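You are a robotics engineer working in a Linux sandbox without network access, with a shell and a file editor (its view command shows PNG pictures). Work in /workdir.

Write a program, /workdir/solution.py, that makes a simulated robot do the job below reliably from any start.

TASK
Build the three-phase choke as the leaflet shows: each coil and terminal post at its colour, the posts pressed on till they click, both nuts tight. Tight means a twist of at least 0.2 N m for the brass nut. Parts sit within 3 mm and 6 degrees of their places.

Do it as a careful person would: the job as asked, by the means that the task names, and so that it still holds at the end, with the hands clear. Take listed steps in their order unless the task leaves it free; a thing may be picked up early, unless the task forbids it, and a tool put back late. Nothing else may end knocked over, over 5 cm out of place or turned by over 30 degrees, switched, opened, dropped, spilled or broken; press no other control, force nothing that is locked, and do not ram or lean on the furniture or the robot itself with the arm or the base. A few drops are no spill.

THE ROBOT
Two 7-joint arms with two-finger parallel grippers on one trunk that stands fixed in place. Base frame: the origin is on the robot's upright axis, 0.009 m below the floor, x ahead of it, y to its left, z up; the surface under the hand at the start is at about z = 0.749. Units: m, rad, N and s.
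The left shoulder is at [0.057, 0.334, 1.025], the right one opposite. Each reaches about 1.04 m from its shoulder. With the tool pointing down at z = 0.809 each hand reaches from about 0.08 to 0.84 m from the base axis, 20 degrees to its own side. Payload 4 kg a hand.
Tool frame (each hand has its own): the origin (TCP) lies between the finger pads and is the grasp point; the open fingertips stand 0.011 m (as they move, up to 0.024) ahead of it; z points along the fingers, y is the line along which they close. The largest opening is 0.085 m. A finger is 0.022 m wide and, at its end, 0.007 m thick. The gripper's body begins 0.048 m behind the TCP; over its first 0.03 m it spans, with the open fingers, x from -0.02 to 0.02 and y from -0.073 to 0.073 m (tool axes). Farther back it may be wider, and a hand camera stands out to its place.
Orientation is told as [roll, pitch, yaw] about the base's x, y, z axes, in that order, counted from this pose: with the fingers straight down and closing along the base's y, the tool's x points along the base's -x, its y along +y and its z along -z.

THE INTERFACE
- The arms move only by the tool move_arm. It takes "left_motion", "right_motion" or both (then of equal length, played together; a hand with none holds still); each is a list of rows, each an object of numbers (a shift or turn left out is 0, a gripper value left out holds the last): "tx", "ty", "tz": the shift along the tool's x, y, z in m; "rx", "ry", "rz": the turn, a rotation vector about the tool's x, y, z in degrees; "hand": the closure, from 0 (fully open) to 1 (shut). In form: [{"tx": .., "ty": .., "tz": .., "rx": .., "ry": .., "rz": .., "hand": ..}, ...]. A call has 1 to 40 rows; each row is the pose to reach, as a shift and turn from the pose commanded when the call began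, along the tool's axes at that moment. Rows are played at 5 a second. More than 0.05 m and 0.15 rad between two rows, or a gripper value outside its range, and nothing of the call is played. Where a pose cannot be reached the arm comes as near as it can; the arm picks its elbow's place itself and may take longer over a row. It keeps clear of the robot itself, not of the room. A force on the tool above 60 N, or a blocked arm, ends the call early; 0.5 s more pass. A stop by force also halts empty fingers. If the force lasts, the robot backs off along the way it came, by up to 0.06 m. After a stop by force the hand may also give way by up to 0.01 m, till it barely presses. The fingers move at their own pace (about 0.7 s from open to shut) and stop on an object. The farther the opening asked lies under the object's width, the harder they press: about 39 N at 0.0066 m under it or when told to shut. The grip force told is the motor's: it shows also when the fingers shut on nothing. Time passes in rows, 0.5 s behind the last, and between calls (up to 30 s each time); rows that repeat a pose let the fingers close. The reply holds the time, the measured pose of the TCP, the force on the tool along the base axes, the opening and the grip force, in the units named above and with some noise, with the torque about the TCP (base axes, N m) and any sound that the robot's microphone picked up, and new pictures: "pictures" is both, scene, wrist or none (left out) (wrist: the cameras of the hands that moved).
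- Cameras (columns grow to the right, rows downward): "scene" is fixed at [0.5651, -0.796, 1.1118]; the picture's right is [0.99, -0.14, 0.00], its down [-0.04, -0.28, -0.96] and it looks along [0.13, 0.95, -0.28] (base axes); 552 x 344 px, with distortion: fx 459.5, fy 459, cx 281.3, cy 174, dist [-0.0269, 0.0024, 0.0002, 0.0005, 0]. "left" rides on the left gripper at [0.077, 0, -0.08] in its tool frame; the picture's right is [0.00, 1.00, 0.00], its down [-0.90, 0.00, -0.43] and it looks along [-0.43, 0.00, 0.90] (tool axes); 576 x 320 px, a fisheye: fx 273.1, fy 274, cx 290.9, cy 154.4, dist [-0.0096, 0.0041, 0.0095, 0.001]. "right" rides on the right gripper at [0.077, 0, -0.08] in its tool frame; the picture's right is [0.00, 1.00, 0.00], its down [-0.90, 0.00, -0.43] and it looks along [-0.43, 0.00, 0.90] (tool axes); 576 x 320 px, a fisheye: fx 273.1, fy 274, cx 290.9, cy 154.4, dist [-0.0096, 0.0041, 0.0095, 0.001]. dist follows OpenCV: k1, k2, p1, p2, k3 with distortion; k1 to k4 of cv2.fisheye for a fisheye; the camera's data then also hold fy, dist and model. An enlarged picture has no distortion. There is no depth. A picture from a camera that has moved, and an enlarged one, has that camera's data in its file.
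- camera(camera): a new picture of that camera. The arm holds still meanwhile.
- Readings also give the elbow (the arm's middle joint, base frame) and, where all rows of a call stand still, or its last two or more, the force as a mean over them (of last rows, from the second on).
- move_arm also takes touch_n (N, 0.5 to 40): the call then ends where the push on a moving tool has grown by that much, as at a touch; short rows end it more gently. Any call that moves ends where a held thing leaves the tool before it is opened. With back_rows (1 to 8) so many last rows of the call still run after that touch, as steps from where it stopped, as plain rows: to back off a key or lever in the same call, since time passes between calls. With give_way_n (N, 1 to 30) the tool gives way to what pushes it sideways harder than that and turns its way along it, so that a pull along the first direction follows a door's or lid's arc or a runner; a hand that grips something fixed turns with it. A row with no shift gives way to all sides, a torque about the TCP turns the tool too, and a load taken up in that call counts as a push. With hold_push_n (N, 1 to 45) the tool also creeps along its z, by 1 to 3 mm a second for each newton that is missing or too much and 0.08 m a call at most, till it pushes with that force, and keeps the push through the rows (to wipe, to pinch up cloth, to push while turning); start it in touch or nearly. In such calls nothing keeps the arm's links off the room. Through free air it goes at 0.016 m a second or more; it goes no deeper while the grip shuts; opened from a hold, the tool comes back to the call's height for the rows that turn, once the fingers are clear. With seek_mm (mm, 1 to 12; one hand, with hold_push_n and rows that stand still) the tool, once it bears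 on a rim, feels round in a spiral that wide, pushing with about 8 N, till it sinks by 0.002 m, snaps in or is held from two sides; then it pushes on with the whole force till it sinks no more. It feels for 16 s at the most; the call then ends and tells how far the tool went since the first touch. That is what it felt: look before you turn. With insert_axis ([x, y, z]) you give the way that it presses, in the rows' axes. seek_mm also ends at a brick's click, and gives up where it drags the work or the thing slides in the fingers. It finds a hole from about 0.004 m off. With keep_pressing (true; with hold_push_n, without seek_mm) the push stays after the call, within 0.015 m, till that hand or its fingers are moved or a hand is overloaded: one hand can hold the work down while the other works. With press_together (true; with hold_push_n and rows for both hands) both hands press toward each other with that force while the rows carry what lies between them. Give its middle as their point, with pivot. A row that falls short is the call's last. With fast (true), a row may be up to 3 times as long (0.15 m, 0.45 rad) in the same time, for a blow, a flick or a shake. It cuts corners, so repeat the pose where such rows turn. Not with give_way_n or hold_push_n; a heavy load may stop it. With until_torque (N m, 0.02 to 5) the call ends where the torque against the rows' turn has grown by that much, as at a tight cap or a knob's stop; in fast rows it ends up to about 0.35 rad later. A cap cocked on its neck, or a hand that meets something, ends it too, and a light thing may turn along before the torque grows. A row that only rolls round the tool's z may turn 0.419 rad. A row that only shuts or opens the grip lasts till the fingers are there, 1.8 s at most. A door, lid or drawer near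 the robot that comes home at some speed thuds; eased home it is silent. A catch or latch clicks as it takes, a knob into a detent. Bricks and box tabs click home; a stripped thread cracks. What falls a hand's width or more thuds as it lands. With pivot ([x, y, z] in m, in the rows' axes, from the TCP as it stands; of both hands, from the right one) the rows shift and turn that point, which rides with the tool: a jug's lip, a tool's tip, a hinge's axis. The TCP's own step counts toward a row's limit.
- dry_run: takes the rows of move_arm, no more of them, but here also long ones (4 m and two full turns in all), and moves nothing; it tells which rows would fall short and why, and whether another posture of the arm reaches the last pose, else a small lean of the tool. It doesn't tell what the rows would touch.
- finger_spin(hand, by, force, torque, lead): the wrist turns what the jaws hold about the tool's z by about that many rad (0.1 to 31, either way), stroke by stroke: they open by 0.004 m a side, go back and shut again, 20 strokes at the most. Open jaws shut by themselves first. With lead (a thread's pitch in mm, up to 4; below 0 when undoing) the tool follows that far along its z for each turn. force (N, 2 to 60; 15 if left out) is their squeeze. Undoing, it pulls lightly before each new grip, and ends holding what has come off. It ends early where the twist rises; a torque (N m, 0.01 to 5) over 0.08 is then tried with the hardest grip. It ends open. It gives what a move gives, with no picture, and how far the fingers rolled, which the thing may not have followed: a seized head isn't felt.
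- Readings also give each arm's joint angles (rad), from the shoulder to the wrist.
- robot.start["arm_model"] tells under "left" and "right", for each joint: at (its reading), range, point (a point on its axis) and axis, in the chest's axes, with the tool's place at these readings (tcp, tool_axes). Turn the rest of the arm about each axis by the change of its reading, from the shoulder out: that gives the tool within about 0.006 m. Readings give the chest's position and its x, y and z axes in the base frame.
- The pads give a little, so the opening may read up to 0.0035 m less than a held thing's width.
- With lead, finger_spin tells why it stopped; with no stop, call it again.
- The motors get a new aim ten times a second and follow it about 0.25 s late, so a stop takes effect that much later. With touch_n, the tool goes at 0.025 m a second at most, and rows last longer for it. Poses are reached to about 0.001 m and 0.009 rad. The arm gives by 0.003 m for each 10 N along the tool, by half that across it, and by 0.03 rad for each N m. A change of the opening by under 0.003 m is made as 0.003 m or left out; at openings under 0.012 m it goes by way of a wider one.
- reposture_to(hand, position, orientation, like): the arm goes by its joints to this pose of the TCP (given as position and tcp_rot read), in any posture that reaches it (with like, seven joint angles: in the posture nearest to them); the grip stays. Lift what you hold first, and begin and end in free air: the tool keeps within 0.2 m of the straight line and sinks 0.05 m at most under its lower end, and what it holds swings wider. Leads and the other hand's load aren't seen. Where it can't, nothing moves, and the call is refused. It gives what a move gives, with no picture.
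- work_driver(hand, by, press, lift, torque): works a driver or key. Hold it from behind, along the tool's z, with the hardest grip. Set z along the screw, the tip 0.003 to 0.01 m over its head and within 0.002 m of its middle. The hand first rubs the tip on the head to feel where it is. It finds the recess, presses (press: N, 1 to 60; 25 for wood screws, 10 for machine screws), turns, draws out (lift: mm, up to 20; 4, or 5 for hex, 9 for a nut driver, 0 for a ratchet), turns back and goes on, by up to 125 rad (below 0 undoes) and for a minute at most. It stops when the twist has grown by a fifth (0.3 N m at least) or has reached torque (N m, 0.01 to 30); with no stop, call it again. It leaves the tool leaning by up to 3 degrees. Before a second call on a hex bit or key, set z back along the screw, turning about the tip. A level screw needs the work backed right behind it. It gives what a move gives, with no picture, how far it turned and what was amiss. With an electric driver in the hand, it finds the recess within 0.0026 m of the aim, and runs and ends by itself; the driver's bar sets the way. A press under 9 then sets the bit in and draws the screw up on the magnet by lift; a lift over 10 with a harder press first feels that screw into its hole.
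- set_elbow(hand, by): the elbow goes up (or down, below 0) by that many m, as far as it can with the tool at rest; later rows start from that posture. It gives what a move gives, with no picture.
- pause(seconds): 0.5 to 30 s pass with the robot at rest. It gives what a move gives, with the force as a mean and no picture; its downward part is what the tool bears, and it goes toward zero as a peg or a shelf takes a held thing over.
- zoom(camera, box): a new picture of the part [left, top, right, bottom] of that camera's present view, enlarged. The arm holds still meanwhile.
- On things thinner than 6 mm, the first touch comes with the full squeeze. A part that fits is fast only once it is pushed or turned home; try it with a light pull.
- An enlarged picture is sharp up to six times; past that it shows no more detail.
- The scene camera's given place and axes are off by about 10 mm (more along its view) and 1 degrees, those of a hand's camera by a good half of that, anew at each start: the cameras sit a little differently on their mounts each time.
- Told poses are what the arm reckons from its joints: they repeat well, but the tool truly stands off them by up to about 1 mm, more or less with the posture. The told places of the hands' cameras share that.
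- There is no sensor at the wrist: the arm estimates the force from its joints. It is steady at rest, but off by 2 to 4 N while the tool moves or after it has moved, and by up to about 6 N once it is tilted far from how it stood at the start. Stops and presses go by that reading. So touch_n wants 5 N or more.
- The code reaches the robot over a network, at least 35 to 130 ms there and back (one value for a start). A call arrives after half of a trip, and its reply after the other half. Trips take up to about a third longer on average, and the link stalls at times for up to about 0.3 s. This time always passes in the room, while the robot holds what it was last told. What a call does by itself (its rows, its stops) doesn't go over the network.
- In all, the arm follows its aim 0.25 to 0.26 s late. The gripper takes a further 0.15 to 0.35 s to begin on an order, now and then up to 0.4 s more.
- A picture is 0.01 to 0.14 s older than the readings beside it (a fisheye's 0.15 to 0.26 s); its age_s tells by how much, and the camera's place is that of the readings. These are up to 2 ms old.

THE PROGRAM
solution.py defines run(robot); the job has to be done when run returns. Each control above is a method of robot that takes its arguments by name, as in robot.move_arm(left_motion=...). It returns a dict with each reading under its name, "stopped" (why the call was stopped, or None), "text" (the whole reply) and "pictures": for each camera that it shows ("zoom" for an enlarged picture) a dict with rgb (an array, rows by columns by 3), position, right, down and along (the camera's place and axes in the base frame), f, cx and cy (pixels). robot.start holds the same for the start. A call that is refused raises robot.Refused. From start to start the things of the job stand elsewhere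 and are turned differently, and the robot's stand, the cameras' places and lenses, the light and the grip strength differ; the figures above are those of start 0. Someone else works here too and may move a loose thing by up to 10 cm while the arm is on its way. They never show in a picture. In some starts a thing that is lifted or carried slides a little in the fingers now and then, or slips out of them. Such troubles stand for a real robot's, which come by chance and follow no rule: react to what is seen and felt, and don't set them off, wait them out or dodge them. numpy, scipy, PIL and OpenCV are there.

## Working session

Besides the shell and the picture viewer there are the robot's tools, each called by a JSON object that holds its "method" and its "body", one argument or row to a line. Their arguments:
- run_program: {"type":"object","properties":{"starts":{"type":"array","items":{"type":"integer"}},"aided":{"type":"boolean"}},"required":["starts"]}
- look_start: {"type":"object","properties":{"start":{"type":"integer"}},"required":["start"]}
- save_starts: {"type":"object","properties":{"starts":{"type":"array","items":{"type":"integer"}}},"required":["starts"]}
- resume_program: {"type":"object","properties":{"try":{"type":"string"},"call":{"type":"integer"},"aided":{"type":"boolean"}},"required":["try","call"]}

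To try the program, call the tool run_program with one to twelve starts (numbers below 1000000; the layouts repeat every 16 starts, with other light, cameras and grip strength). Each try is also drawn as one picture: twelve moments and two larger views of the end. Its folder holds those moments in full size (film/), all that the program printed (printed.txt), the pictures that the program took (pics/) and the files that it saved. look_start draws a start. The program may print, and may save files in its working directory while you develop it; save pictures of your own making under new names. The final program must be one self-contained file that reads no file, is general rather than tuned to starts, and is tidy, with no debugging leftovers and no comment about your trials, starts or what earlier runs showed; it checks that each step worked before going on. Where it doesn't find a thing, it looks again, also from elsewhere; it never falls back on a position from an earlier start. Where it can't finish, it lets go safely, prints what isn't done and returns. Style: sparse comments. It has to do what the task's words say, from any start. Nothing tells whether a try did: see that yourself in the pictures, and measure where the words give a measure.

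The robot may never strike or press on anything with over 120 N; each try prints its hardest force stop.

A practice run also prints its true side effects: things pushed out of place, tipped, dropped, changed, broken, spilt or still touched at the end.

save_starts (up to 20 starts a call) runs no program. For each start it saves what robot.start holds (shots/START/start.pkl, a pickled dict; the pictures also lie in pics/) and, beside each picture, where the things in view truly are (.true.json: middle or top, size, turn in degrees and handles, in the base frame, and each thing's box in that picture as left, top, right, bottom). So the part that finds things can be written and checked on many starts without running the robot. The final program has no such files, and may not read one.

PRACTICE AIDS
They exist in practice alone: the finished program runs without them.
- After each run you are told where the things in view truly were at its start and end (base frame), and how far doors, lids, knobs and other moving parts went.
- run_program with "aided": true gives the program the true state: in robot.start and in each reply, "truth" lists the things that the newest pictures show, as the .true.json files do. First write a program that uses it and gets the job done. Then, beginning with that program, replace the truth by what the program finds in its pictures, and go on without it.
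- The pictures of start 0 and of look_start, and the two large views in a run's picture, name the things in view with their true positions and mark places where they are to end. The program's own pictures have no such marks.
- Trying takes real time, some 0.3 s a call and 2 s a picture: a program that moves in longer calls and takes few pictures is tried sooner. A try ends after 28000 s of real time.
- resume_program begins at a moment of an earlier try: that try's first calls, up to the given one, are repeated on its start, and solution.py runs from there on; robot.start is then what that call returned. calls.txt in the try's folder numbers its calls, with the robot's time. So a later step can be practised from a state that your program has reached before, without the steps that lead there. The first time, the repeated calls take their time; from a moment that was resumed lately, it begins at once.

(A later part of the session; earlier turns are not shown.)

```bash
cd /workdir && cat dev/hands.py
```

```text
from world import *

# ---------------------------------------------------------------- handling parts

FINGER_ROOM, RAKE_WIDTH = 0.012, 0.06
Plan = namedtuple("Plan", "cost arm width hold start goal")


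def cheapest(options):
    return min(options, key=lambda option: option[0], default=(np.inf, None))


class Handler:
    """Finds, picks, carries and sets down parts, with one arm at work at a time."""

    def __init__(self, robot):
        self.robot, self.bench = robot, Bench()
        self.arms = [Arm(robot, "left"), Arm(robot, "right")]
        self.arm, self.load, self.held, self.held_width = self.arms[0], None, None, 0.0

    @staticmethod
    def rest_pose(arm):
        return tool_pose((0.33, arm.side * 0.42, 1.05), arm.side * 0.1)

    def park(self):
        self.travel(self.rest_pose(self.arm))

    def use(self, arm):
        if arm is not self.arm:
            self.park()
            self.arm = arm

    def bulk(self, width=None):
        """Points all over the hand and its load, in the tool frame."""
        points = hand_shape(round(max(width or 0, self.arm.width), 3), True).skin
        return np.vstack([points, place(self.held, self.load.kind.shape.skin)]) if self.load else points

    def travel(self, target, width=None):
        """Go to a pose, over all that stands on the table."""
        arm, points = self.arm, self.bulk(width)
        narrow, wide = (self.bench.relief(margin, self.load) for margin in (0.003, 0.018))
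        line = path = [arm.aim] + arm.between(arm.aim, target, 0.02)
        heights = np.array([frame[2, 3] for frame in line])
        for _ in range(2):
            needs = []
            for frame in path:
                spots = place(frame, points)
                away = min(length((frame - end)[:2, 3]) for end in (arm.aim, target))
                rise = (narrow if away < 0.03 else wide).rise(spots) + (0.005 if away < 0.03 else 0.015)
                needs.append(frame[2, 3] + max(rise, self.bench.table + min(away, 0.065) - spots[:, 2].min()))
            heights = np.maximum(heights, maximum_filter1d(needs, 3))
            heights = np.minimum(np.maximum.accumulate(heights), np.maximum.accumulate(heights[::-1])[::-1])
            path = [arm.pulled_in(shifted(frame, UP * (height - frame[2, 3]))) for frame, height in zip(line, heights)]
        corners = [arm.aim] + path[:1] + path + path[-1:] + [arm.pulled_in(target)]
        arm.glide([frame for a, b in zip(corners, corners[1:]) for frame in arm.between(a, b, 0.025)], width)

    # ------------------------------------------------------------ looking

    def overview(self, arm, spot, reach, aside=0.0):
        self.use(arm)
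        spot = np.r_[spot[:2], self.bench.table]
        self.travel(arm.vantage(spot, max(2.25 * reach, 0.3), aside), None if self.load else WIDEST)
        return arm.look(spot + reach * np.array([(1, 0, 0), (-1, 0, 0), (0, 1, 0), (0, -1, 0)]))

    def overviews(self, aside=0.0):
        return [self.overview(arm, (x, arm.side * y), 0.19, aside) for arm in self.arms
                for x, y in ((0.5, 0.24), (0.78, 0.24), (0.79, 0), (0.52, 0))]

    def close_up(self, points, margin=0.012):
        return self.arm.look(np.vstack([points + margin * way for way in np.r_[np.eye(3), -np.eye(3)]]))

    def sight_of(self, shape, frame, *ignored):
        """A new close-up of a shape at about this pose."""
        view = self.close_up(place(frame, shape.skin))
        load = [(self.load.kind.shape, view.tool @ self.held)] if self.load else []
        return Sight(view, shape, None, self.bench.around(frame, self.load, *ignored) + load)

    def lookout(self, tool, shape, frame, *ignored):
        """A pose near this one from which the camera sees a shape past the hand and its load."""
        arm, relief, bulk = self.arm, self.bench.relief(0.006, self.load), self.bulk()
        points = place(frame, shape.points[::len(shape.points) // 120 + 1])
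        others = self.bench.around(frame, self.load, *ignored)
        options = [(0.01, tool)]
        for shift in lattice((0.09, 0.09, 0.036), 0.018) + UP * 0.036:
            spot = shifted(tool, shift)
            if arm.strain(spot) < np.inf and relief.rise(place(spot, bulk)) < -0.005:
                camera = spot @ arm.mount
                seen = place(inverse(camera), points)
                clear = (np.abs(seen[:, :2]) < seen[:, 2:] * (1.0, 0.5)).all(1)
                for other, at in others + [(hand_shape(round(arm.width, 3)), spot), (self.load.kind.shape, spot @ self.held)]:
                    back = inverse(at)
                    clear &= ~other.hides(place(back, camera[:3, 3]), place(back, points), 0.002)
                options.append((clear.mean(), spot))
        most = max(share for share, _ in options)
        share, spot = max(options, key=lambda option: option[0] / most - 3 * length((option[1] - tool)[:3, 3]))
        note("  lookout", np.round((spot - tool)[:3, 3] * 1e3), round(share, 2))  #dbg
        return spot

    @staticmethod
    def fit_knurl(sight, frame, spread):
        """A nut's pose, made exact by its teeth."""
        if abs(frame[2, 2]) < 0.98:
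            return frame
        sight.shape = KNURL
        fits = [refine([sight], frame @ flat(0, 0, 0, turn), (*spread[:5], 0.2), None, (0.9, 0.6, 0.5, 0.3))
                for turn in np.arange(4) * np.pi / 48]
        fit = max(fits, key=lambda fit: quality([sight], fit))
        note("    knurl", round(quality([sight], fit), 2), mm(inverse(frame) @ fit))  #dbg
        return fit @ flat(0, 0, 0, yaw_of(inverse(fit) @ frame)) if quality([sight], fit) > 0.6 else frame

    def locate(self, part):
        """Fit a part anew near where it was. Gives its pose as seen, or None if it is not there."""
        bench, kind = self.bench, part.kind
        sight = self.sight_of(SEATED_POST if kind is POST and part.built else kind.shape, part.frame, part)
        reach, spread = (0.01, 0.01, 0), bench.leeway(kind, part.frame)
        if kind is FOOT:
            spread = (0.02, 0.02, 0.001, 0.003, 0.003, 0.2)
        elif part.built:
            reach, spread = (0.005, 0.005, 0.008), (0.002, 0.002, 0.005, 0.01, 0.01, spread[5])
        turns = (0,) if spread[5] < 0.01 else (0, -0.03, 0.03, -0.06, 0.06)
        frames = [turned(part.frame, turn) for turn in turns]
        score, frame = best_fit([sight], frames, lattice(reach, 1.2 * MM), MM, spread, part.frame, 3)
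        note("  locate", part, round(score, 2), round(sight.exposure(frame), 2), "moved", mm(inverse(part.frame) @ frame), "at", mm(frame))  #dbg
        show(str(part), [sight], frame)  #dbg
        if score < 0.5:
            return None
        if kind is NUT:
            frame = self.fit_knurl(sight, frame, spread)
        bench.put(part, pose(frame[:3, 3], turned(part.frame, turn_of(frame @ inverse(part.frame))[2])[:3, :3]))
        seen = kind.looks == "coloured" and not part.built and tint([sight], frame, narrowest=10)
        if seen:
            for twin in bench.of(kind):
                if twin.colours == [colour_name(seen[0])] and not twin.built:
                    twin.frame, part.frame = part.frame, twin.frame
        return frame

    def holds_load(self):
        return self.arm.width > self.held_width - 0.0045

    def locate_load(self):
        """Fit the held part's pose in the hand. Gives whether it has slid."""
        part, before, skin = self.load, self.held, self.load.kind.shape.skin
        if not self.holds_load():
            raise Mishap(f"the {part} has slipped out")
        view = self.close_up(place(self.arm.tool @ before, skin), 0.006)
        sights = [Sight(view, part.kind.shape, view.tool, self.bench.around(view.tool, part))]
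        frames = [pose(turn=(0, tip, 0)) @ before for tip in np.arange(-6, 7) * 0.03]
        loose, firm = (0.004, 0.0004, 0.004, 0.006, 0.1, 0.006), (0.001, 0.0004, 0.0004, 0.005, 0.006, 0.006)
        score, held = best_fit(sights, frames, lattice((0.008, 0, 0.012), MM), 0.8 * MM, loose, before)
        steady = refine(sights, before, firm, before, (1.5, 0.8, 0.5))
        drift, slide = (np.abs(place(frame, skin) - place(before, skin)).max() for frame in (steady, held))
        slid = slide > 1.5 * MM and (drift > 2 * MM or score > quality(sights, steady) + 0.06)
        held = held if slid else steady
        note("  in hand", part, round(score, 2), "moved", np.round((held - before)[:3, 3] * 1e3, 2), np.round(turn_of(held @ inverse(before)) * 1e3), "SLID" * bool(slid))  #dbg
        show("held " + str(part), sights, held)  #dbg
        if quality(sights, held) < 0.4:
            raise Mishap(f"the {part} has shifted in the hand")
        self.held = self.fit_knurl(sights[0], held, firm) if part.kind is NUT else held
        return slid

    def search(self, part):
        """Find a part that is no longer where it was."""
        bench, spot = self.bench, part.centre()
        ignored = [other for other in bench.parts if other is part or (part.kind is FOOT and other.built)]
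        part.built, least = False, 0.5 if part.kind is FOOT else 0.62
        for wide, aside in ((False, 0.0), (True, 0.0), (True, 0.7)):
            if wide:
                found = bench.candidates(part.kind, self.overviews(aside), *WORK_AREA, ignored, True)
            else:
                views = [self.overview(self.arm, spot, 0.17, turn) for turn in (0.0, 0.9)]
                dump(part, bench, views)  #dbg
                found = bench.candidates(part.kind, views, spot, (0.15, 0.15), ignored, True)
            note("  search", part, *(f"{other} {other.score:.2f} {mm(other.frame)};" for other in found[:3]))  #dbg
            found = [other for other in found if min(other.score, other.likeness(part.colours[0]) + 0.07) > least]
            if found:
                other = max(found, key=lambda other: other.likeness(part.colours[0]))
                reversed_bar = part.kind is BAR and other.colours != part.colours
                return bench.put(part, other.frame @ flat(0, 0, 0, np.pi * reversed_bar))
        raise Trouble(f"the {part} is nowhere to be seen")

    # ------------------------------------------------------------ planning

    def effort(self, arm, tool, width, rise, reliefs):
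        """The cost of bringing the open hand down to a pose from this far above it."""
        if tool[2, 2] > -0.6:
            return np.inf
        cost = max(arm.strain(tool), arm.strain(shifted(tool, UP * rise)))
        if cost == np.inf:
            return np.inf
        points = place(tool, hand_shape(round(width + FINGER_ROOM, 3), True).skin)
        if reliefs[0].rise(points) > -0.0005:
            return np.inf
        way = tool[:3, 3] - arm.shoulder
        askew = abs(arm.heading(tool)[0] - np.arctan2(way[1], way[0]) - 0.3 * arm.side)
        return cost + 3 * abs(tool[2, 1]) + 0.6 * (reliefs[1].rise(points) > 0) + 0.08 * askew ** 2

    @staticmethod
    def headroom(part, frame, hold, width):
        """How far above its grasp the open hand is clear of the part."""
        lowest = place(frame @ hold, hand_shape(round(width + FINGER_ROOM, 3)).skin)[:, 2].min()
        return 0.035 if part.kind is FOOT else place(frame, part.kind.shape.skin)[:, 2].max() + 0.01 - lowest

    def plan(self, part, start, goals, rise, upright=False):
        """The best arm and grasp to take a part from one pose to any of the goals, or None."""
        kind, bench, best = part.kind, self.bench, None
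        rest = bench.solids(part)
        roomy = Relief(rest, bench.table, 0.009)
        at_start = Relief(rest + [(kind.shape, start)], bench.table, 0.003), roomy
        at_goal = bench.relief(0.003, part, *(other for other in bench.of(PACK) if kind is PACK and other.built)), roomy
        for grasp, arm in product(kind.grasps[:1] if upright else kind.grasps, self.arms):
            if best and grasp.cost > best.cost:
                break
            starts = [start @ turn for turn in kind.symmetries if (start @ turn @ grasp.frame)[2, 2] < -0.6]
            room = max((self.headroom(part, frame, grasp.frame, grasp.width) for frame in starts[:3]), default=0)
            cost, frame = cheapest((self.effort(arm, frame @ grasp.frame, grasp.width, room, at_start), frame) for frame in starts)
            if cost < np.inf:
                more, goal = cheapest((self.effort(arm, goal @ grasp.frame, grasp.width, rise, at_goal)
                                       + 5 * length((goal - goals[0])[:2, 3]), goal) for goal in goals)
                cost += grasp.cost + more + 0.1 * (arm is not self.arm)
                if cost < (best.cost if best else np.inf):
                    best = Plan(cost, arm, grasp.width, grasp.frame, frame, goal)
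        return best

    def free_places(self, part, near, ways, kept_clear=()):
        """Poses on the bare table, within the spread of the kit, where a part has room; roomy and near ones first."""
        bench = self.bench
        spots = [spot for spot in sorted(lattice((0.3, 0.3, 0), 0.02)[:, :2], key=length) + near[:2]
                 if cv2.pointPolygonTest(bench.spread, tuple(spot), False) > 0]
        reserved = Relief([*bench.reserved, *kept_clear], bench.table, 0.02)
        for margin in (0.022, 0.008):
            relief = bench.relief(margin, part)
            for spot, way in product(spots, ways):
                frame = shifted(way, (*spot, bench.table))
                covered = bench.footprint(part.kind, frame)
                if relief.rise(covered) < 0 and reserved.rise(covered) < 0:
                    yield frame

    def route(self, part, start, goals, rise, upright, stops):
        """The first plan of a way to a goal on which the part is set down and taken anew so many times, or None."""
        if not stops:
            return self.plan(part, start, goals, rise, upright)
        kind, yaw = part.kind, yaw_of(goals[0])
        standing = [flat(0, 0, 0, yaw + turn) for turn in ((0,) if kind.round else (0, 0.5, -0.5))]
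        lying = [flat(0, 0, 0, k * np.pi / 4) @ fall for k in range(8) for fall in kind.falls if fall[2, 2] > -0.5]
        for ways in (standing, lying) if tilt_of(start) > 1 else (standing,):
            for frame in islice(self.free_places(part, goals[0][:3, 3] - (0.12, 0, 0), ways), 0, 200, 5):
                plan = self.plan(part, start, [frame @ turn for turn in kind.symmetries + kind.brinks], 0.04)
                if plan and self.route(part, frame, goals, rise, upright, stops - 1):
                    return plan
        return None

    # ------------------------------------------------------------ picking and setting down

    def hover(self, part, plan):
        """Look at a part from just above its grasp. Gives whether it lies as planned."""
        self.use(plan.arm)
        before = part.frame = plan.start
        rise = UP * self.headroom(part, before, plan.hold, plan.width)
        self.travel(shifted(before @ plan.hold, rise), plan.width + FINGER_ROOM)
        if self.locate(part) is None:
            part.lost = True
            raise Mishap(f"the {part} is not where it was")
        return length((part.frame - before)[:3, 3]) < 0.006

    def descend(self, part, plan):
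        """Bring the open fingers down round a part. Gives whether they got there."""
        arm, tool = self.arm, part.frame @ plan.hold
        rise = UP * self.headroom(part, part.frame, plan.hold, plan.width)
        arm.settle(shifted(tool, rise), (0, 0, 0.01))
        if not arm.sink(tool[2, 3]):
            return True
        short = arm.tool[2, 3] - tool[2, 3]
        note("  touched", round(short * 1e3, 1))  #dbg
        arm.shift(UP * 0.002 if short < 0.003 else rise - UP * short)
        return short < 0.003

    def grip(self, part, plan):
        """Gives whether the fingers now hold the part."""
        if not (self.hover(part, plan) and self.descend(part, plan)):
            return False
        arm = self.arm
        arm.set_width(max(plan.width - 0.012, 0))
        note("  grip", arm.width, arm.force, "off", mm(inverse(part.frame @ plan.hold) @ arm.tool))  #dbg
        if not -0.0045 < arm.width - plan.width < 0.002:
            arm.set_width(plan.width + FINGER_ROOM)
            self.back_off(part)
            return False
        self.load, self.held, self.held_width = part, inverse(arm.tool) @ part.frame, plan.width
        self.held = pose((0, -(self.held @ plan.hold)[1, 3], 0)) @ self.held
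        return True

    def lift(self, height):
        self.arm.go(self.arm.pulled_in(shifted(self.arm.aim, UP * height)), None, 0.006)

    def release(self):
        """Let go of the held part and draw the hand up clear of it."""
        arm, part = self.arm, self.load
        part.frame, self.load = arm.tool @ self.held, None
        arm.set_width(self.held_width + 0.01)
        if abs(arm.tool[2, 1]) > 0.5:
            arm.shift(-0.02 * arm.tool[:3, 2], 0.004)
            part.lost = True
        self.back_off(part)

    def back_off(self, part):
        self.lift(self.headroom(part, part.frame, inverse(part.frame) @ self.arm.tool, self.arm.width - FINGER_ROOM))

    def set_down(self, goal):
        """Stand the held part on the table."""
        arm, part = self.arm, self.load
        self.travel(shifted(goal @ inverse(self.held), UP * 0.02))
        self.locate_load()
        tool = goal @ inverse(self.held)
        arm.settle(shifted(tool, UP * 0.01))
        arm.sink(tool[2, 3] - 0.006)
        note("  set down", mm(inverse(goal) @ arm.tool @ self.held), arm.force)  #dbg
        self.release()
        part.frame = goal

    def plan_rake(self, part, goals, rise):
        """A plan to draw the yoke nearer with the fingertips behind it, to where it can be picked up; or None."""
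        ahead = np.sign(part.frame[0, 1])
        edge = flat(0, ahead * 0.015, 0.02, ahead * QUARTER)
        tips = pose((-0.011, 0, 0.01 - tip_depth(RAKE_WIDTH)))
        relief, best = self.bench.relief(0.008, part), None
        for arm in self.arms:
            holds = (edge @ tool_pose((0, 0, 0), 0, lean) @ tips for lean in np.arange(0.3, 0.9, 0.05))
            hold = next((hold for hold in holds if arm.strain(shifted(part.frame @ hold, (0.008, 0, 0.02))) < np.inf), None)
            if hold is None:
                continue
            swept = np.vstack([hand_shape(RAKE_WIDTH, True).skin, place(inverse(hold), part.kind.shape.skin + 0.002 * UP)])
            for distance, turn, veer in product(np.arange(2, 18) * 0.015, (0, 0.25, -0.25, 0.5, -0.5), (0, 0.15, -0.15)):
                cost = 4 * distance + abs(turn) + abs(veer) + 2 * tilt_of(hold @ pose(turn=DOWNWARD))
                goal = shifted(turned(part.frame, turn), turned(part.frame @ edge, turn / 2 + veer)[:3, 0] * -distance)
                if abs(turn) > distance / 0.15 or (best and cost > best.cost) or any(
                        relief.rise(place(frame, swept)) > 0 or arm.strain(frame) == np.inf
                        for frame in arm.between(goal @ hold, part.frame @ hold, 0.01) + [goal @ hold]):
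                    continue
                onward = [self.plan(part, shifted(goal, (error, 0, 0)), goals, rise) for error in (-0.005, 0.005)]
                if all(onward) and (not best or cost + onward[1].cost < best.cost):
                    best = Plan(cost + onward[1].cost, arm, RAKE_WIDTH, hold, part.frame, goal)
        return best

    def rake(self, part, plan):
        self.use(plan.arm)
        arm, behind = plan.arm, 0.002 * part.frame[:3, 1] * np.sign(part.frame[0, 1])
        note("rake", arm.name, round(plan.cost, 2), hl(arm, part.frame @ plan.hold), mm(inverse(part.frame) @ plan.goal))  #dbg
        self.travel(shifted(part.frame @ plan.hold, behind + 0.016 * UP), plan.width)
        if self.locate(part) is None:
            return self.search(part)
        tool = part.frame @ plan.hold
        arm.settle(shifted(tool, behind + 0.016 * UP))
        if not arm.sink(tool[2, 3]):
            arm.go(plan.goal @ plan.hold, None, 0.006)
            part.frame = plan.goal
            arm.shift(behind)
        self.lift(0.02)

    def best_route(self, part, goals, rise, upright):
        """The first plan of the shortest way to a goal and how many stops that way has; or no plan."""
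        for stops in (1, 2, 3) if tilt_of(part.frame) > 1 else (0, 1):
            plan = self.route(part, part.frame, goals, rise, upright, stops)
            if plan:
                break
        return plan, stops

    def make_way(self, part, *aims):
        """Move aside a neighbour that keeps the hand from a part. Gives whether there was one."""
        bench, everything = self.bench, self.bench.parts
        for other in sorted(everything, key=lambda other: length(other.centre() - part.centre()))[1:7]:
            if other.kind in (COIL, POST, NUT, BAR) and not other.built:
                bench.parts = [thing for thing in everything if thing is not other]
                plan, _ = self.best_route(part, *aims)
                bench.parts = everything
                if plan and self.plan(other, other.frame, [other.frame], 0.035):
                    self.move_aside(other, [(hand_shape(round(plan.width + FINGER_ROOM, 3)), plan.start @ plan.hold)])
                    return True
        return False

    def fetch(self, part, goals, rise, upright=False):
        """Get a part into a hand that can take it to one of the goals. Gives that goal."""
        for _ in range(10):
            if part.lost:
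                self.search(part)
            plan, stops = self.best_route(part, goals, rise, upright)
            if not plan:
                plan = part.kind is YOKE and self.plan_rake(part, goals, rise)
                if plan:
                    self.rake(part, plan)
                elif not self.make_way(part, goals, rise, upright):
                    raise Trouble(f"the {part} is out of reach")
                continue
            note("plan", part, f"relay{stops} " + mm(plan.goal) if stops else "direct", plan.arm.name, round(plan.cost, 2), hl(plan.arm, plan.start @ plan.hold), hl(plan.arm, plan.goal @ plan.hold))  #dbg
            if self.grip(part, plan):
                self.lift(0.025)
                if not stops:
                    return plan.goal
                self.set_down(plan.goal)
        raise Trouble(f"the {part} could not be picked up")

    def move(self, part, goals):
        note("move", part, mm(inverse(part.frame) @ goals[0]))  #dbg
        self.set_down(self.fetch(part, goals, 0.035))
        if self.locate(part) is None:
            self.search(part)

    def move_aside(self, part, kept_clear=()):
        ways = [flat(0, 0, 0, yaw_of(part.frame) + turn) for turn in (0, 0.25, -0.25)]
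        places = list(islice(self.free_places(part, part.centre(), ways, kept_clear), 24))
        if places:
            self.move(part, places)

    def recover(self):
        """After a mishap: get the hand clear and put down what it still holds."""
        arm, part = self.arm, self.load
        arm.play([arm.aim] * 3)
        if part:
            part.frame, part.built = arm.tool @ self.held, False
            if not self.holds_load():
                self.load, part.lost = None, True
        self.lift(max(self.bench.relief(0.002, part).rise(place(arm.tool, self.bulk())), 0) + 0.01)
        if not self.load:
            return
        ways = [flat(0, 0, 0, turn_of(part.frame @ inverse(way))[2]) @ way for way in [np.eye(4)] + part.kind.falls]
        reliefs = (self.bench.relief(0.005, part),) * 2
        for goal in self.free_places(part, part.centre() - (0.08, 0, 0), ways):
            if self.effort(arm, goal @ inverse(self.held), self.held_width, 0.04, reliefs) < np.inf:
                return self.set_down(goal)
        raise Trouble(f"there is no room to put the {part} down")
```

```bash
cd /workdir && cat dev/job.py dev/dbg.py dev/fault.py dev/build.py dev/ed.py
```

```text
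from hands import *

# ---------------------------------------------------------------- the job

THREAD_PITCH, NUT_TORQUE, POST_PUSH, ATTEMPTS = 1.25, 0.35, 50.0, 8
PECKS = [radius * MM * np.array([np.cos(angle), np.sin(angle), 0]) for radius, count in ((0, 1), (0.8, 6), (1.7, 8))
         for angle in QUARTER + np.arange(count) * 2 * np.pi / count]

# Heights in mm: of the seat over the table, and over the seat: where the part enters, and where it may come to rest.
Fitting = namedtuple("Fitting", "seat entry rest mark")
FITTINGS = {SLEEVE: Fitting(FLOOR_Z, ROD_Z - FLOOR_Z, 2, ROD_TOP), PACK: Fitting(FLOOR_Z, LEG_Z - FLOOR_Z, 2, None),
            COIL: Fitting(WALL_Z, LEG_Z - WALL_Z, 2, LEG_TOP), YOKE: Fitting(LEG_Z, 3, 2, None),
            BAR: Fitting(YOKE_Z - BAR_LIP, ROD_Z - YOKE_Z, 2, None), NUT: Fitting(BAR_Z, ROD_Z - BAR_Z, 10, ROD_TOP),
            POST: Fitting(BAR_Z, PIN_HEIGHT, 4.5, PIN_TOP)}


class Choke(Handler):
    def survey(self):
        for arm in self.arms:
            if length(arm.joints - POSTURES[arm.name]) > 1.5:
                arm.unwind(self.rest_pose(arm))
            for turn in (0, 0.8, 1.6):
                arm.go(turned(self.rest_pose(arm), arm.side * turn))
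                if arm.calibrate():
                    break
            else:
                raise Trouble(f"the {arm.name} camera does not show its own fingers")
        views = []
        for aside in (0, 0.6, 1.2):
            views = views[-8:] + self.overviews(aside)
            missing = self.bench.take_stock(views)
            if not missing:
                return
        raise Trouble("not found: " + ", ".join(missing))

    def workable(self, site, margin):
        """Whether a hand can stand upright over each rod of a foot that stands here."""
        spots = place(site, [(x * MM, 0, ROD_Z * MM + 0.032) for x in (-ROD_X, ROD_X)]) + (margin, 0, 0)
        return all(any(arm.strain(tool_pose(spot)) < np.inf for arm in self.arms) for spot in spots)

    def choose_site(self):
        """Where the foot stands, or else the nearest place to that where its nuts can be turned."""
        bench, frame = self.bench, self.bench.foot.frame
        if self.workable(frame, 0.003):
            return frame
        relief = Relief(bench.holders.values(), bench.table, 0.015)
        for shift, turn in sorted(product(lattice((0.16, 0.06, 0), 0.004), np.arange(-4, 5) * 0.1),
                                  key=lambda move: length(move[0]) + 0.03 * abs(move[1])):
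            site = shifted(turned(frame, turn), shift)
            if self.workable(site, 0.006) and relief.rise(bench.footprint(FOOT, site)) < 0:
                return site
        raise Trouble("the foot stands out of reach")

    def prepare_site(self):
        """Move aside what would be hemmed in by the choke as it grows, then bring the foot to its site."""
        bench, foot = self.bench, self.bench.foot
        for part in bench.parts:
            if part.lost:
                self.search(part)
        site = foot.frame if any(part.built for part in bench.parts) else self.choose_site()
        base, choke = (Relief([(shape, site)], bench.table, 0.007) for shape in (FOOT.shape, block_shape(93, 28, ROD_Z)))
        bench.reserved = [(block_shape(113, 68, ROD_Z), site)]
        for part in [part for part in bench.parts if part is not foot and not part.built]:
            hand = place(part.frame @ part.kind.grasps[0].frame, hand_shape(0.05).skin)
            if base.rise(bench.footprint(part.kind, part.frame)) > 0 or part.kind is BAR and choke.rise(hand) > 0:
                self.move_aside(part)
        if site is not foot.frame:
            self.move(foot, [site])

    def see_foot(self):
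        seen = self.locate(self.bench.foot)
        if seen is None:
            self.bench.foot.lost = True
            raise Mishap("the foot has moved")
        return seen

    def take_aim(self, seat, rise):
        """Look at the held part and at where it goes. Gives its seated pose."""
        bench, foot, fitting = self.bench, self.bench.foot, FITTINGS[self.load.kind]
        above = shifted(foot.frame @ seat @ inverse(self.held), UP * rise)
        top = pose(UP * fitting.entry * MM)
        bearers = [foot] + bench.of(PACK) + bench.of(BAR)
        if fitting.mark:
            self.travel(self.lookout(above, fitting.mark, foot.frame @ seat @ top, *bearers))
        else:
            self.travel(self.lookout(above, FOOT.shape, foot.frame, foot))
        self.locate_load()
        goal = self.see_foot() @ seat
        if fitting.mark:
            sight = self.sight_of(fitting.mark, goal @ top, *bearers)
            score, mark = best_fit([sight], [goal @ top], lattice((0.003, 0.003, 0), 0.3 * MM), 0.4 * MM,
                                   (0.002, 0.002, 0.0002, 1e-4, 1e-4, 1e-4), goal @ top)
            note("  mark", round(score, 2), np.round((mark - goal @ top)[:3, 3] * 1e3, 2))  #dbg
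            show("mark", [sight], mark)  #dbg
            if score > 0.5:
                goal = mark @ inverse(top)
        return goal

    def lower(self, goal, rise, aside):
        """Lower the held part to its goal, trying the spots all round wherever it lands on a rim.

        Gives whether it got there; if not, it has slid in the fingers.
        """
        arm, tool, rest = self.arm, goal @ inverse(self.held), FITTINGS[self.load.kind].rest * MM
        above = shifted(tool, goal[:3, 2] * rise + aside)
        self.travel(above)
        if self.locate_load():
            return False
        arm.settle(above, self.held[:3, 3])
        if aside.any() and not arm.sink(tool[2, 3] + 0.003):
            arm.shift(-aside, 0.001)
        middle = arm.aim[:3, 3]
        for peck in PECKS:
            touched = arm.sink(tool[2, 3] - 0.004, 0.01)
            note("  sank", round((arm.tool - tool)[2, 3] * 1e3, 1), np.round((arm.tool[:2, 3] - middle[:2]) * 1e3, 1), arm.force)  #dbg
            slid = not (touched and (arm.tool - tool)[2, 3] < rest) and self.locate_load()
            if (arm.tool @ self.held - goal)[2, 3] < rest:
                return True
            if slid:
                arm.shift(UP * (above - arm.aim)[2, 3], 0.005)
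                return False
            spot = middle + self.bench.foot.frame[:3, :3] @ peck
            raised = shifted(arm.aim, UP * 0.002)
            arm.glide([raised, pose((*spot[:2], raised[2, 3]), raised[:3, :3])])
        raise Mishap(f"the {self.load} does not go in")

    def insert(self, part, seat, aside):
        """Fetch a part and lower it into its seat; it comes down beside it by aside, to keep clear of its neighbour."""
        foot = self.bench.foot
        rise = (FITTINGS[part.kind].entry + 7) * MM
        goals = [foot.frame @ seat @ turn for turn in part.kind.turns]
        goal = self.fetch(part, goals, rise if part.kind is NUT else max(rise, 0.04), part.kind is NUT)
        goal = self.take_aim(inverse(foot.frame) @ goal, rise)
        if not any(self.lower(goal, rise, aside * MM * foot.frame[:3, 1]) for _ in range(4)):
            raise Mishap(f"the {part} keeps sliding in the fingers")
        part.frame, part.built = self.arm.tool @ self.held, True

    def sits(self, part, seat, height):
        """Whether a part is seen at its seat, or at most this many mm above it."""
        part.built = True
        seen = self.locate(part) is not None
        offset = (inverse(self.bench.foot.frame) @ part.frame - seat)[:3, 3] / MM
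        part.built = seen and length(offset - UP * np.clip(offset[2], 0, height)) < 2.7
        part.lost = not seen
        return part.built

    def build_in(self, part, x=0.0, y=0.0, yaw=0.0, aside=0.0):
        foot, fitting = self.bench.foot, FITTINGS[part.kind]
        seat = flat(x * MM, y * MM, fitting.seat * MM, yaw)
        if foot.lost:
            self.prepare_site()
        if part.lost and length((part.frame - foot.frame @ seat)[:2, 3]) < 0.006:
            part.frame = foot.frame @ seat
            self.sits(part, seat, fitting.rest - 2)
        if not part.built:
            self.insert(part, seat, aside)
        if part.kind is NUT:
            if self.load:
                self.turn_nut(part, 12)
            self.screw(part, 0.7)
        elif part.kind is POST:
            self.press_home(part)
        elif self.load:
            self.release()
        if not self.sits(part, seat, 0):
            raise Mishap(f"the {part} does not sit in its place")

    def squeeze_core(self, width, heading):
        """Line the three packs up by closing the fingers on their middle legs."""
        bench = self.bench
        if bench.foot.lost:
            self.prepare_site()
        seat, reliefs = pose(UP * FLOOR_Z * MM), (bench.relief(0.002),) * 2
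        cost, arm, grasp = cheapest((grasp.cost + 0.3 * (arm is not self.arm)
                                     + self.effort(arm, bench.foot.frame @ seat @ grasp.frame, grasp.width, 0.045, reliefs), arm, grasp)
                                    for arm in self.arms for grasp in grasps(width, 48, (heading, heading + np.pi), middle=65))
        if cost == np.inf:
            raise Trouble("the core is out of reach")
        note("squeeze", cost, arm.name, hl(arm, bench.foot.frame @ grasp.frame))  #dbg
        self.use(arm)
        self.travel(shifted(bench.foot.frame @ seat @ grasp.frame, UP * 0.045), grasp.width + FINGER_ROOM)
        tool = self.see_foot() @ seat @ grasp.frame
        arm.settle(shifted(tool, UP * 0.04))
        if not arm.sink(tool[2, 3]):
            arm.set_width(grasp.width - 0.012)
        lined_up = -0.004 < arm.width - grasp.width < 0.0008
        note("  squeezed", arm.width, arm.force, mm(inverse(tool) @ arm.tool))  #dbg
        arm.set_width(grasp.width + 0.008)
        self.lift(0.042)
        if not lined_up:
            raise Mishap("the packs do not line up")

    def reach_for(self, part):
        plan = self.plan(part, part.frame, [part.frame @ turn for turn in part.kind.turns], 0, part.kind is NUT)
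        if plan is None:
            raise Trouble(f"the {part} is out of reach")
        return plan

    def turn_nut(self, nut, angle, force=15):
        """One spell of turning with the fingers round the nut. Gives whether it came tight."""
        self.load = None
        rolled, tight = self.arm.spin(angle, THREAD_PITCH, NUT_TORQUE * (1 if angle > 0 else 2), force)
        note("  spun", round(angle, 1), rolled, tight, hl(self.arm, self.arm.tool), np.round((self.arm.tool - nut.frame)[:3, 3] * 1e3, 1))  #dbg
        nut.frame = shifted(nut.frame, -UP * np.copysign(rolled, angle) / (2 * np.pi) * THREAD_PITCH * MM)
        self.back_off(nut)
        return tight and angle > 0

    def screw(self, nut, gap):
        """Turn a nut until it stands this many mm over its seat or is tight on it. One that jams higher up is turned back."""
        tight = False
        for _ in range(14):
            plan = self.reach_for(nut)
            if not self.hover(nut, plan):
                continue
            height = (nut.frame[2, 3] - self.bench.table) / MM - BAR_Z
            note("  nut height", round(height, 2))  #dbg
            if height < (2 if tight else gap + 0.4):
                return
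            angle = -10 if tight else min((height - gap) / THREAD_PITCH * 2 * np.pi, 31)
            tight = self.descend(nut, plan) and self.turn_nut(nut, angle, 35 if tight or gap < 0 else 15)
        raise Trouble("a nut does not run on its thread")

    def tighten(self, nut):
        self.screw(nut, -3)

    def press_home(self, post):
        for _ in range(4):
            if self.load or self.grip(post, self.reach_for(post)):
                sounds = len(self.arm.heard)
                self.arm.press(POST_PUSH)
                self.release()
                if [sound for sound in self.arm.heard[sounds:] if sound in ("snap", "pop")][-1:] == ["snap"]:
                    return
        raise Trouble(f"the {post} does not click")

    def leaflet(self):
        """The steps in their order, each with its name, what does it and what that is given."""
        bench, foot = self.bench, self.bench.foot
        sleeves, nuts = (sorted(bench.of(kind), key=lambda part: part.frame[:3, 3] @ foot.frame[:3, 0]) for kind in (SLEEVE, NUT))
        coils, posts = (sorted(bench.of(kind), key=lambda part: foot.colours.index(part.colours[0])) for kind in (COIL, POST))
        packs, far = sorted(bench.of(PACK), key=lambda part: part.frame[0, 3]), np.sign(foot.frame[0, 1])
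        (yoke,), (bar,) = bench.of(YOKE), bench.of(BAR)

        def fit(part, *where):
            return f"fit the {part}", self.build_in, part, *where

        return [("set up the foot", self.prepare_site),
                *map(fit, sleeves, (-ROD_X, ROD_X)),
                *(fit(pack, 0, far * y, 0, far * aside) for pack, y, aside in zip(packs, (11, 0.9, -10.1), (-2.5, -2.5, 0))),
                ("line up the packs", self.squeeze_core, 20, QUARTER),
                ("close up the packs", self.squeeze_core, 30, 0),
                *map(fit, coils, (-LEG_X, 0, LEG_X)),
                fit(yoke),
                fit(bar, 0, 0, 0 if bar.colours == foot.colours else np.pi),
                *map(fit, nuts, (-ROD_X, ROD_X)),
                *(("tighten a nut", self.tighten, nuts[k]) for k in (1, 0, 1)),
                *map(fit, posts, (-PIN_X, 0, PIN_X))]

    def persist(self, name, step, *given):
        """Do a step. After a mishap, clear up and do it again."""
        for attempt in range(ATTEMPTS):
            try:
                if attempt:
                    self.recover()
                if attempt == 3:
                    self.park()
                    self.arm.unwind(self.rest_pose(self.arm))
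                return step(*given)
            except (Mishap, self.robot.Refused) as mishap:
                print(f"{name}: {mishap}")
                note("MISHAP", mishap, self.load and mm(self.arm.tool @ self.held))  #dbg
        raise Trouble(f"could not {name}")

    def withdraw(self):
        """Put down what is held, if need be on whatever lies below, and take the hand away."""
        if self.load:
            with suppress(Trouble):
                self.recover()
        if self.load:
            self.arm.sink(self.bench.table)
            self.release()
        self.park()


def run(robot):
    robot = Spy(robot)  #dbg
    choke = Choke(robot)
    steps = [("find the kit and build the choke", choke.survey)]
    try:
        choke.persist(*steps[0])
        steps = choke.leaflet()
        while steps:
            choke.persist(*steps[0])
            steps.pop(0)
        print("The choke is built.")
    except Trouble as trouble:
        print(f"Stopped: {trouble}. Not done: {', '.join(step[0] for step in steps)}.")
    with suppress(Trouble):
        choke.persist("take the hands away", choke.withdraw)
import time as _time
np.set_printoptions(precision=4, suppress=True, linewidth=200)
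_LOG = {"file": None, "n": 0, "clock": 0, "calls": 0}
def note(*a):
    if _LOG["file"] is None: _LOG["file"] = open("log.txt", "w")
    print(f"[{_LOG['calls']} {_LOG['clock']:.0f}s]", *a, file=_LOG["file"], flush=True)
def mm(frame):
    return f"{np.round(frame[:3,3]*1e3,1)} {np.round(turn_of(frame)*1e3).astype(int)}"
def show(name, sights, frame):
    for k, s in enumerate(sights):
        im = np.clip(s.view.image[..., ::-1], 0, 255).astype(np.uint8).copy()
        for p in s.view.project(s.outline(frame, 2000)[0]): cv2.circle(im, (int(round(p[0])), int(round(p[1]))), 1, (0, 255, 0), -1)
        import pickle
        with open("fits.pkl", "ab") as f: pickle.dump((_LOG["calls"], name, s.view.f, s.view.centre, s.view.tool, s.view.camera, s.view.width, s.view.camera @ s.to_camera @ frame), f)
        cv2.imwrite(f"f{_LOG['calls']:04d}_{name.replace(' ','_')}{k}.jpg", im)
class Spy:
    def __init__(self, robot): self._r = robot; self.start = robot.start; self.Refused = robot.Refused
    def __getattr__(self, name):
        f = getattr(self._r, name)
        def call(**kw):
            _LOG["calls"] += 1
            r = f(**kw)
            _LOG["clock"] = r.get("clock", _LOG["clock"]) or _LOG["clock"]
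            if r.get("truth"): _LOG["truth"] = r["truth"]
            odd = {k: v for k, v in r.items() if k not in self.start and "allow a turn" not in k and k not in ("truth",) and "mean force" not in k and "times; it has" not in k and not k.startswith("stopped")}
            if (r.get("stopped") and "changed by as much" not in r["stopped"]) or odd: note("   ", name, str(r.get("stopped"))[:200], odd or "")
            return r
        return call
def hl(arm, frame):
    h, l = arm.heading(frame); return f"(h{h:.2f} l{length(l):.2f})"
def dump(part, bench, views):
    import pickle
    state = dict(index=bench.parts.index(part), table=bench.table, holders={k.name: v[1] for k, v in bench.holders.items()}, spread=bench.spread,
                 parts=[(p.kind.name, p.frame, p.chromas, p.colours, p.built) for p in bench.parts],
                 views=[(v.f, v.centre, v.tool, v.camera, v.width) for v in views])
    pickle.dump(state, open(f"search{_LOG['calls']:04d}.pkl", "wb"))
_F = {"rows": None, "done": set(), "rng": None, "choke": None}
_P = {"sleeve": .6, "pack": .45, "coil": .5, "yoke": .8, "clamp bar": .6, "nut": .6, "post": .6, "foot": 0}
_play, _grip, _persist = Arm.play, Handler.grip, Choke.persist
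def _g(self, part, plan):
    ok = _grip(self, part, plan)
    _F["choke"], _F["rows"] = self, None
    if _F["rng"] is None: _F["rng"] = np.random.default_rng(int(self.bench.table * 1e9) % 2**31)
    if ok and id(part) not in _F["done"] and not part.built:
        _F["done"].add(id(part))
        if _F["rng"].random() < _P[part.kind.name]: _F["rows"] = int(_F["rng"].integers(4, 28))
    return ok
def _p(self, frames, width=None, **o):
    c = _F["choke"]
    if _F["rows"] is not None and c.load:
        if _F["rows"] <= len(frames):
            k, _F["rows"] = _F["rows"], None
            _play(self, frames[:k], width, **o)
            note("FAULT", c.load, mm(self.tool @ c.held))
            _play(self, [self.aim], c.held_width + .008); _play(self, [self.aim] * 2, max(c.held_width - .012, 0))
            return "the held thing left the tool (injected)"
        _F["rows"] -= len(frames)
    return _play(self, frames, width, **o)
def _s(self, name, *a):
    try: return _persist(self, name, *a)
    except Trouble as t:
        note("FAULT unmended", name, t); print("UNMENDED", name, t)
        with suppress(Trouble): self.withdraw()
Arm.play, Handler.grip, Choke.persist, Choke.tighten = _p, _g, _s, lambda s, n: None
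def print(*a, **k):
    import builtins
    if "file" in k or not re.search("injected|is not where", str(a)): builtins.print(*a, **k)
import sys,re
final='final' in sys.argv
extra=[a for a in sys.argv[1:] if a!='final']
mods=['geo','parts','vision','arm','world','hands','job']+extra+([] if final else ['dbg'])
out=''
for m in mods:
    s=open(f'/workdir/dev/{m}.py').read()
    s=re.sub(r'^from (geo|parts|vision|arm|world|hands|job) import \*\n+','',s,flags=re.M)
    if final: s=re.sub(r'^.*#dbg\n','',s,flags=re.M)
    out+=s.rstrip('\n')+'\n\n\n'
open('/workdir/solution.py','w').write(out.rstrip('\n')+'\n')
def sub(fn,a,b,cnt=1):
    fn='/workdir/dev/'+fn+'.py'; s=open(fn).read(); assert s.count(a)>=1,(fn,a); open(fn,'w').write(s.replace(a,b,cnt))
def between(fn,a,b,new):
    fn='/workdir/dev/'+fn+'.py'; s=open(fn).read(); i=s.index(a); j=s.index(b,i) if b else len(s); open(fn,'w').write(s[:i]+new+s[j:])
```

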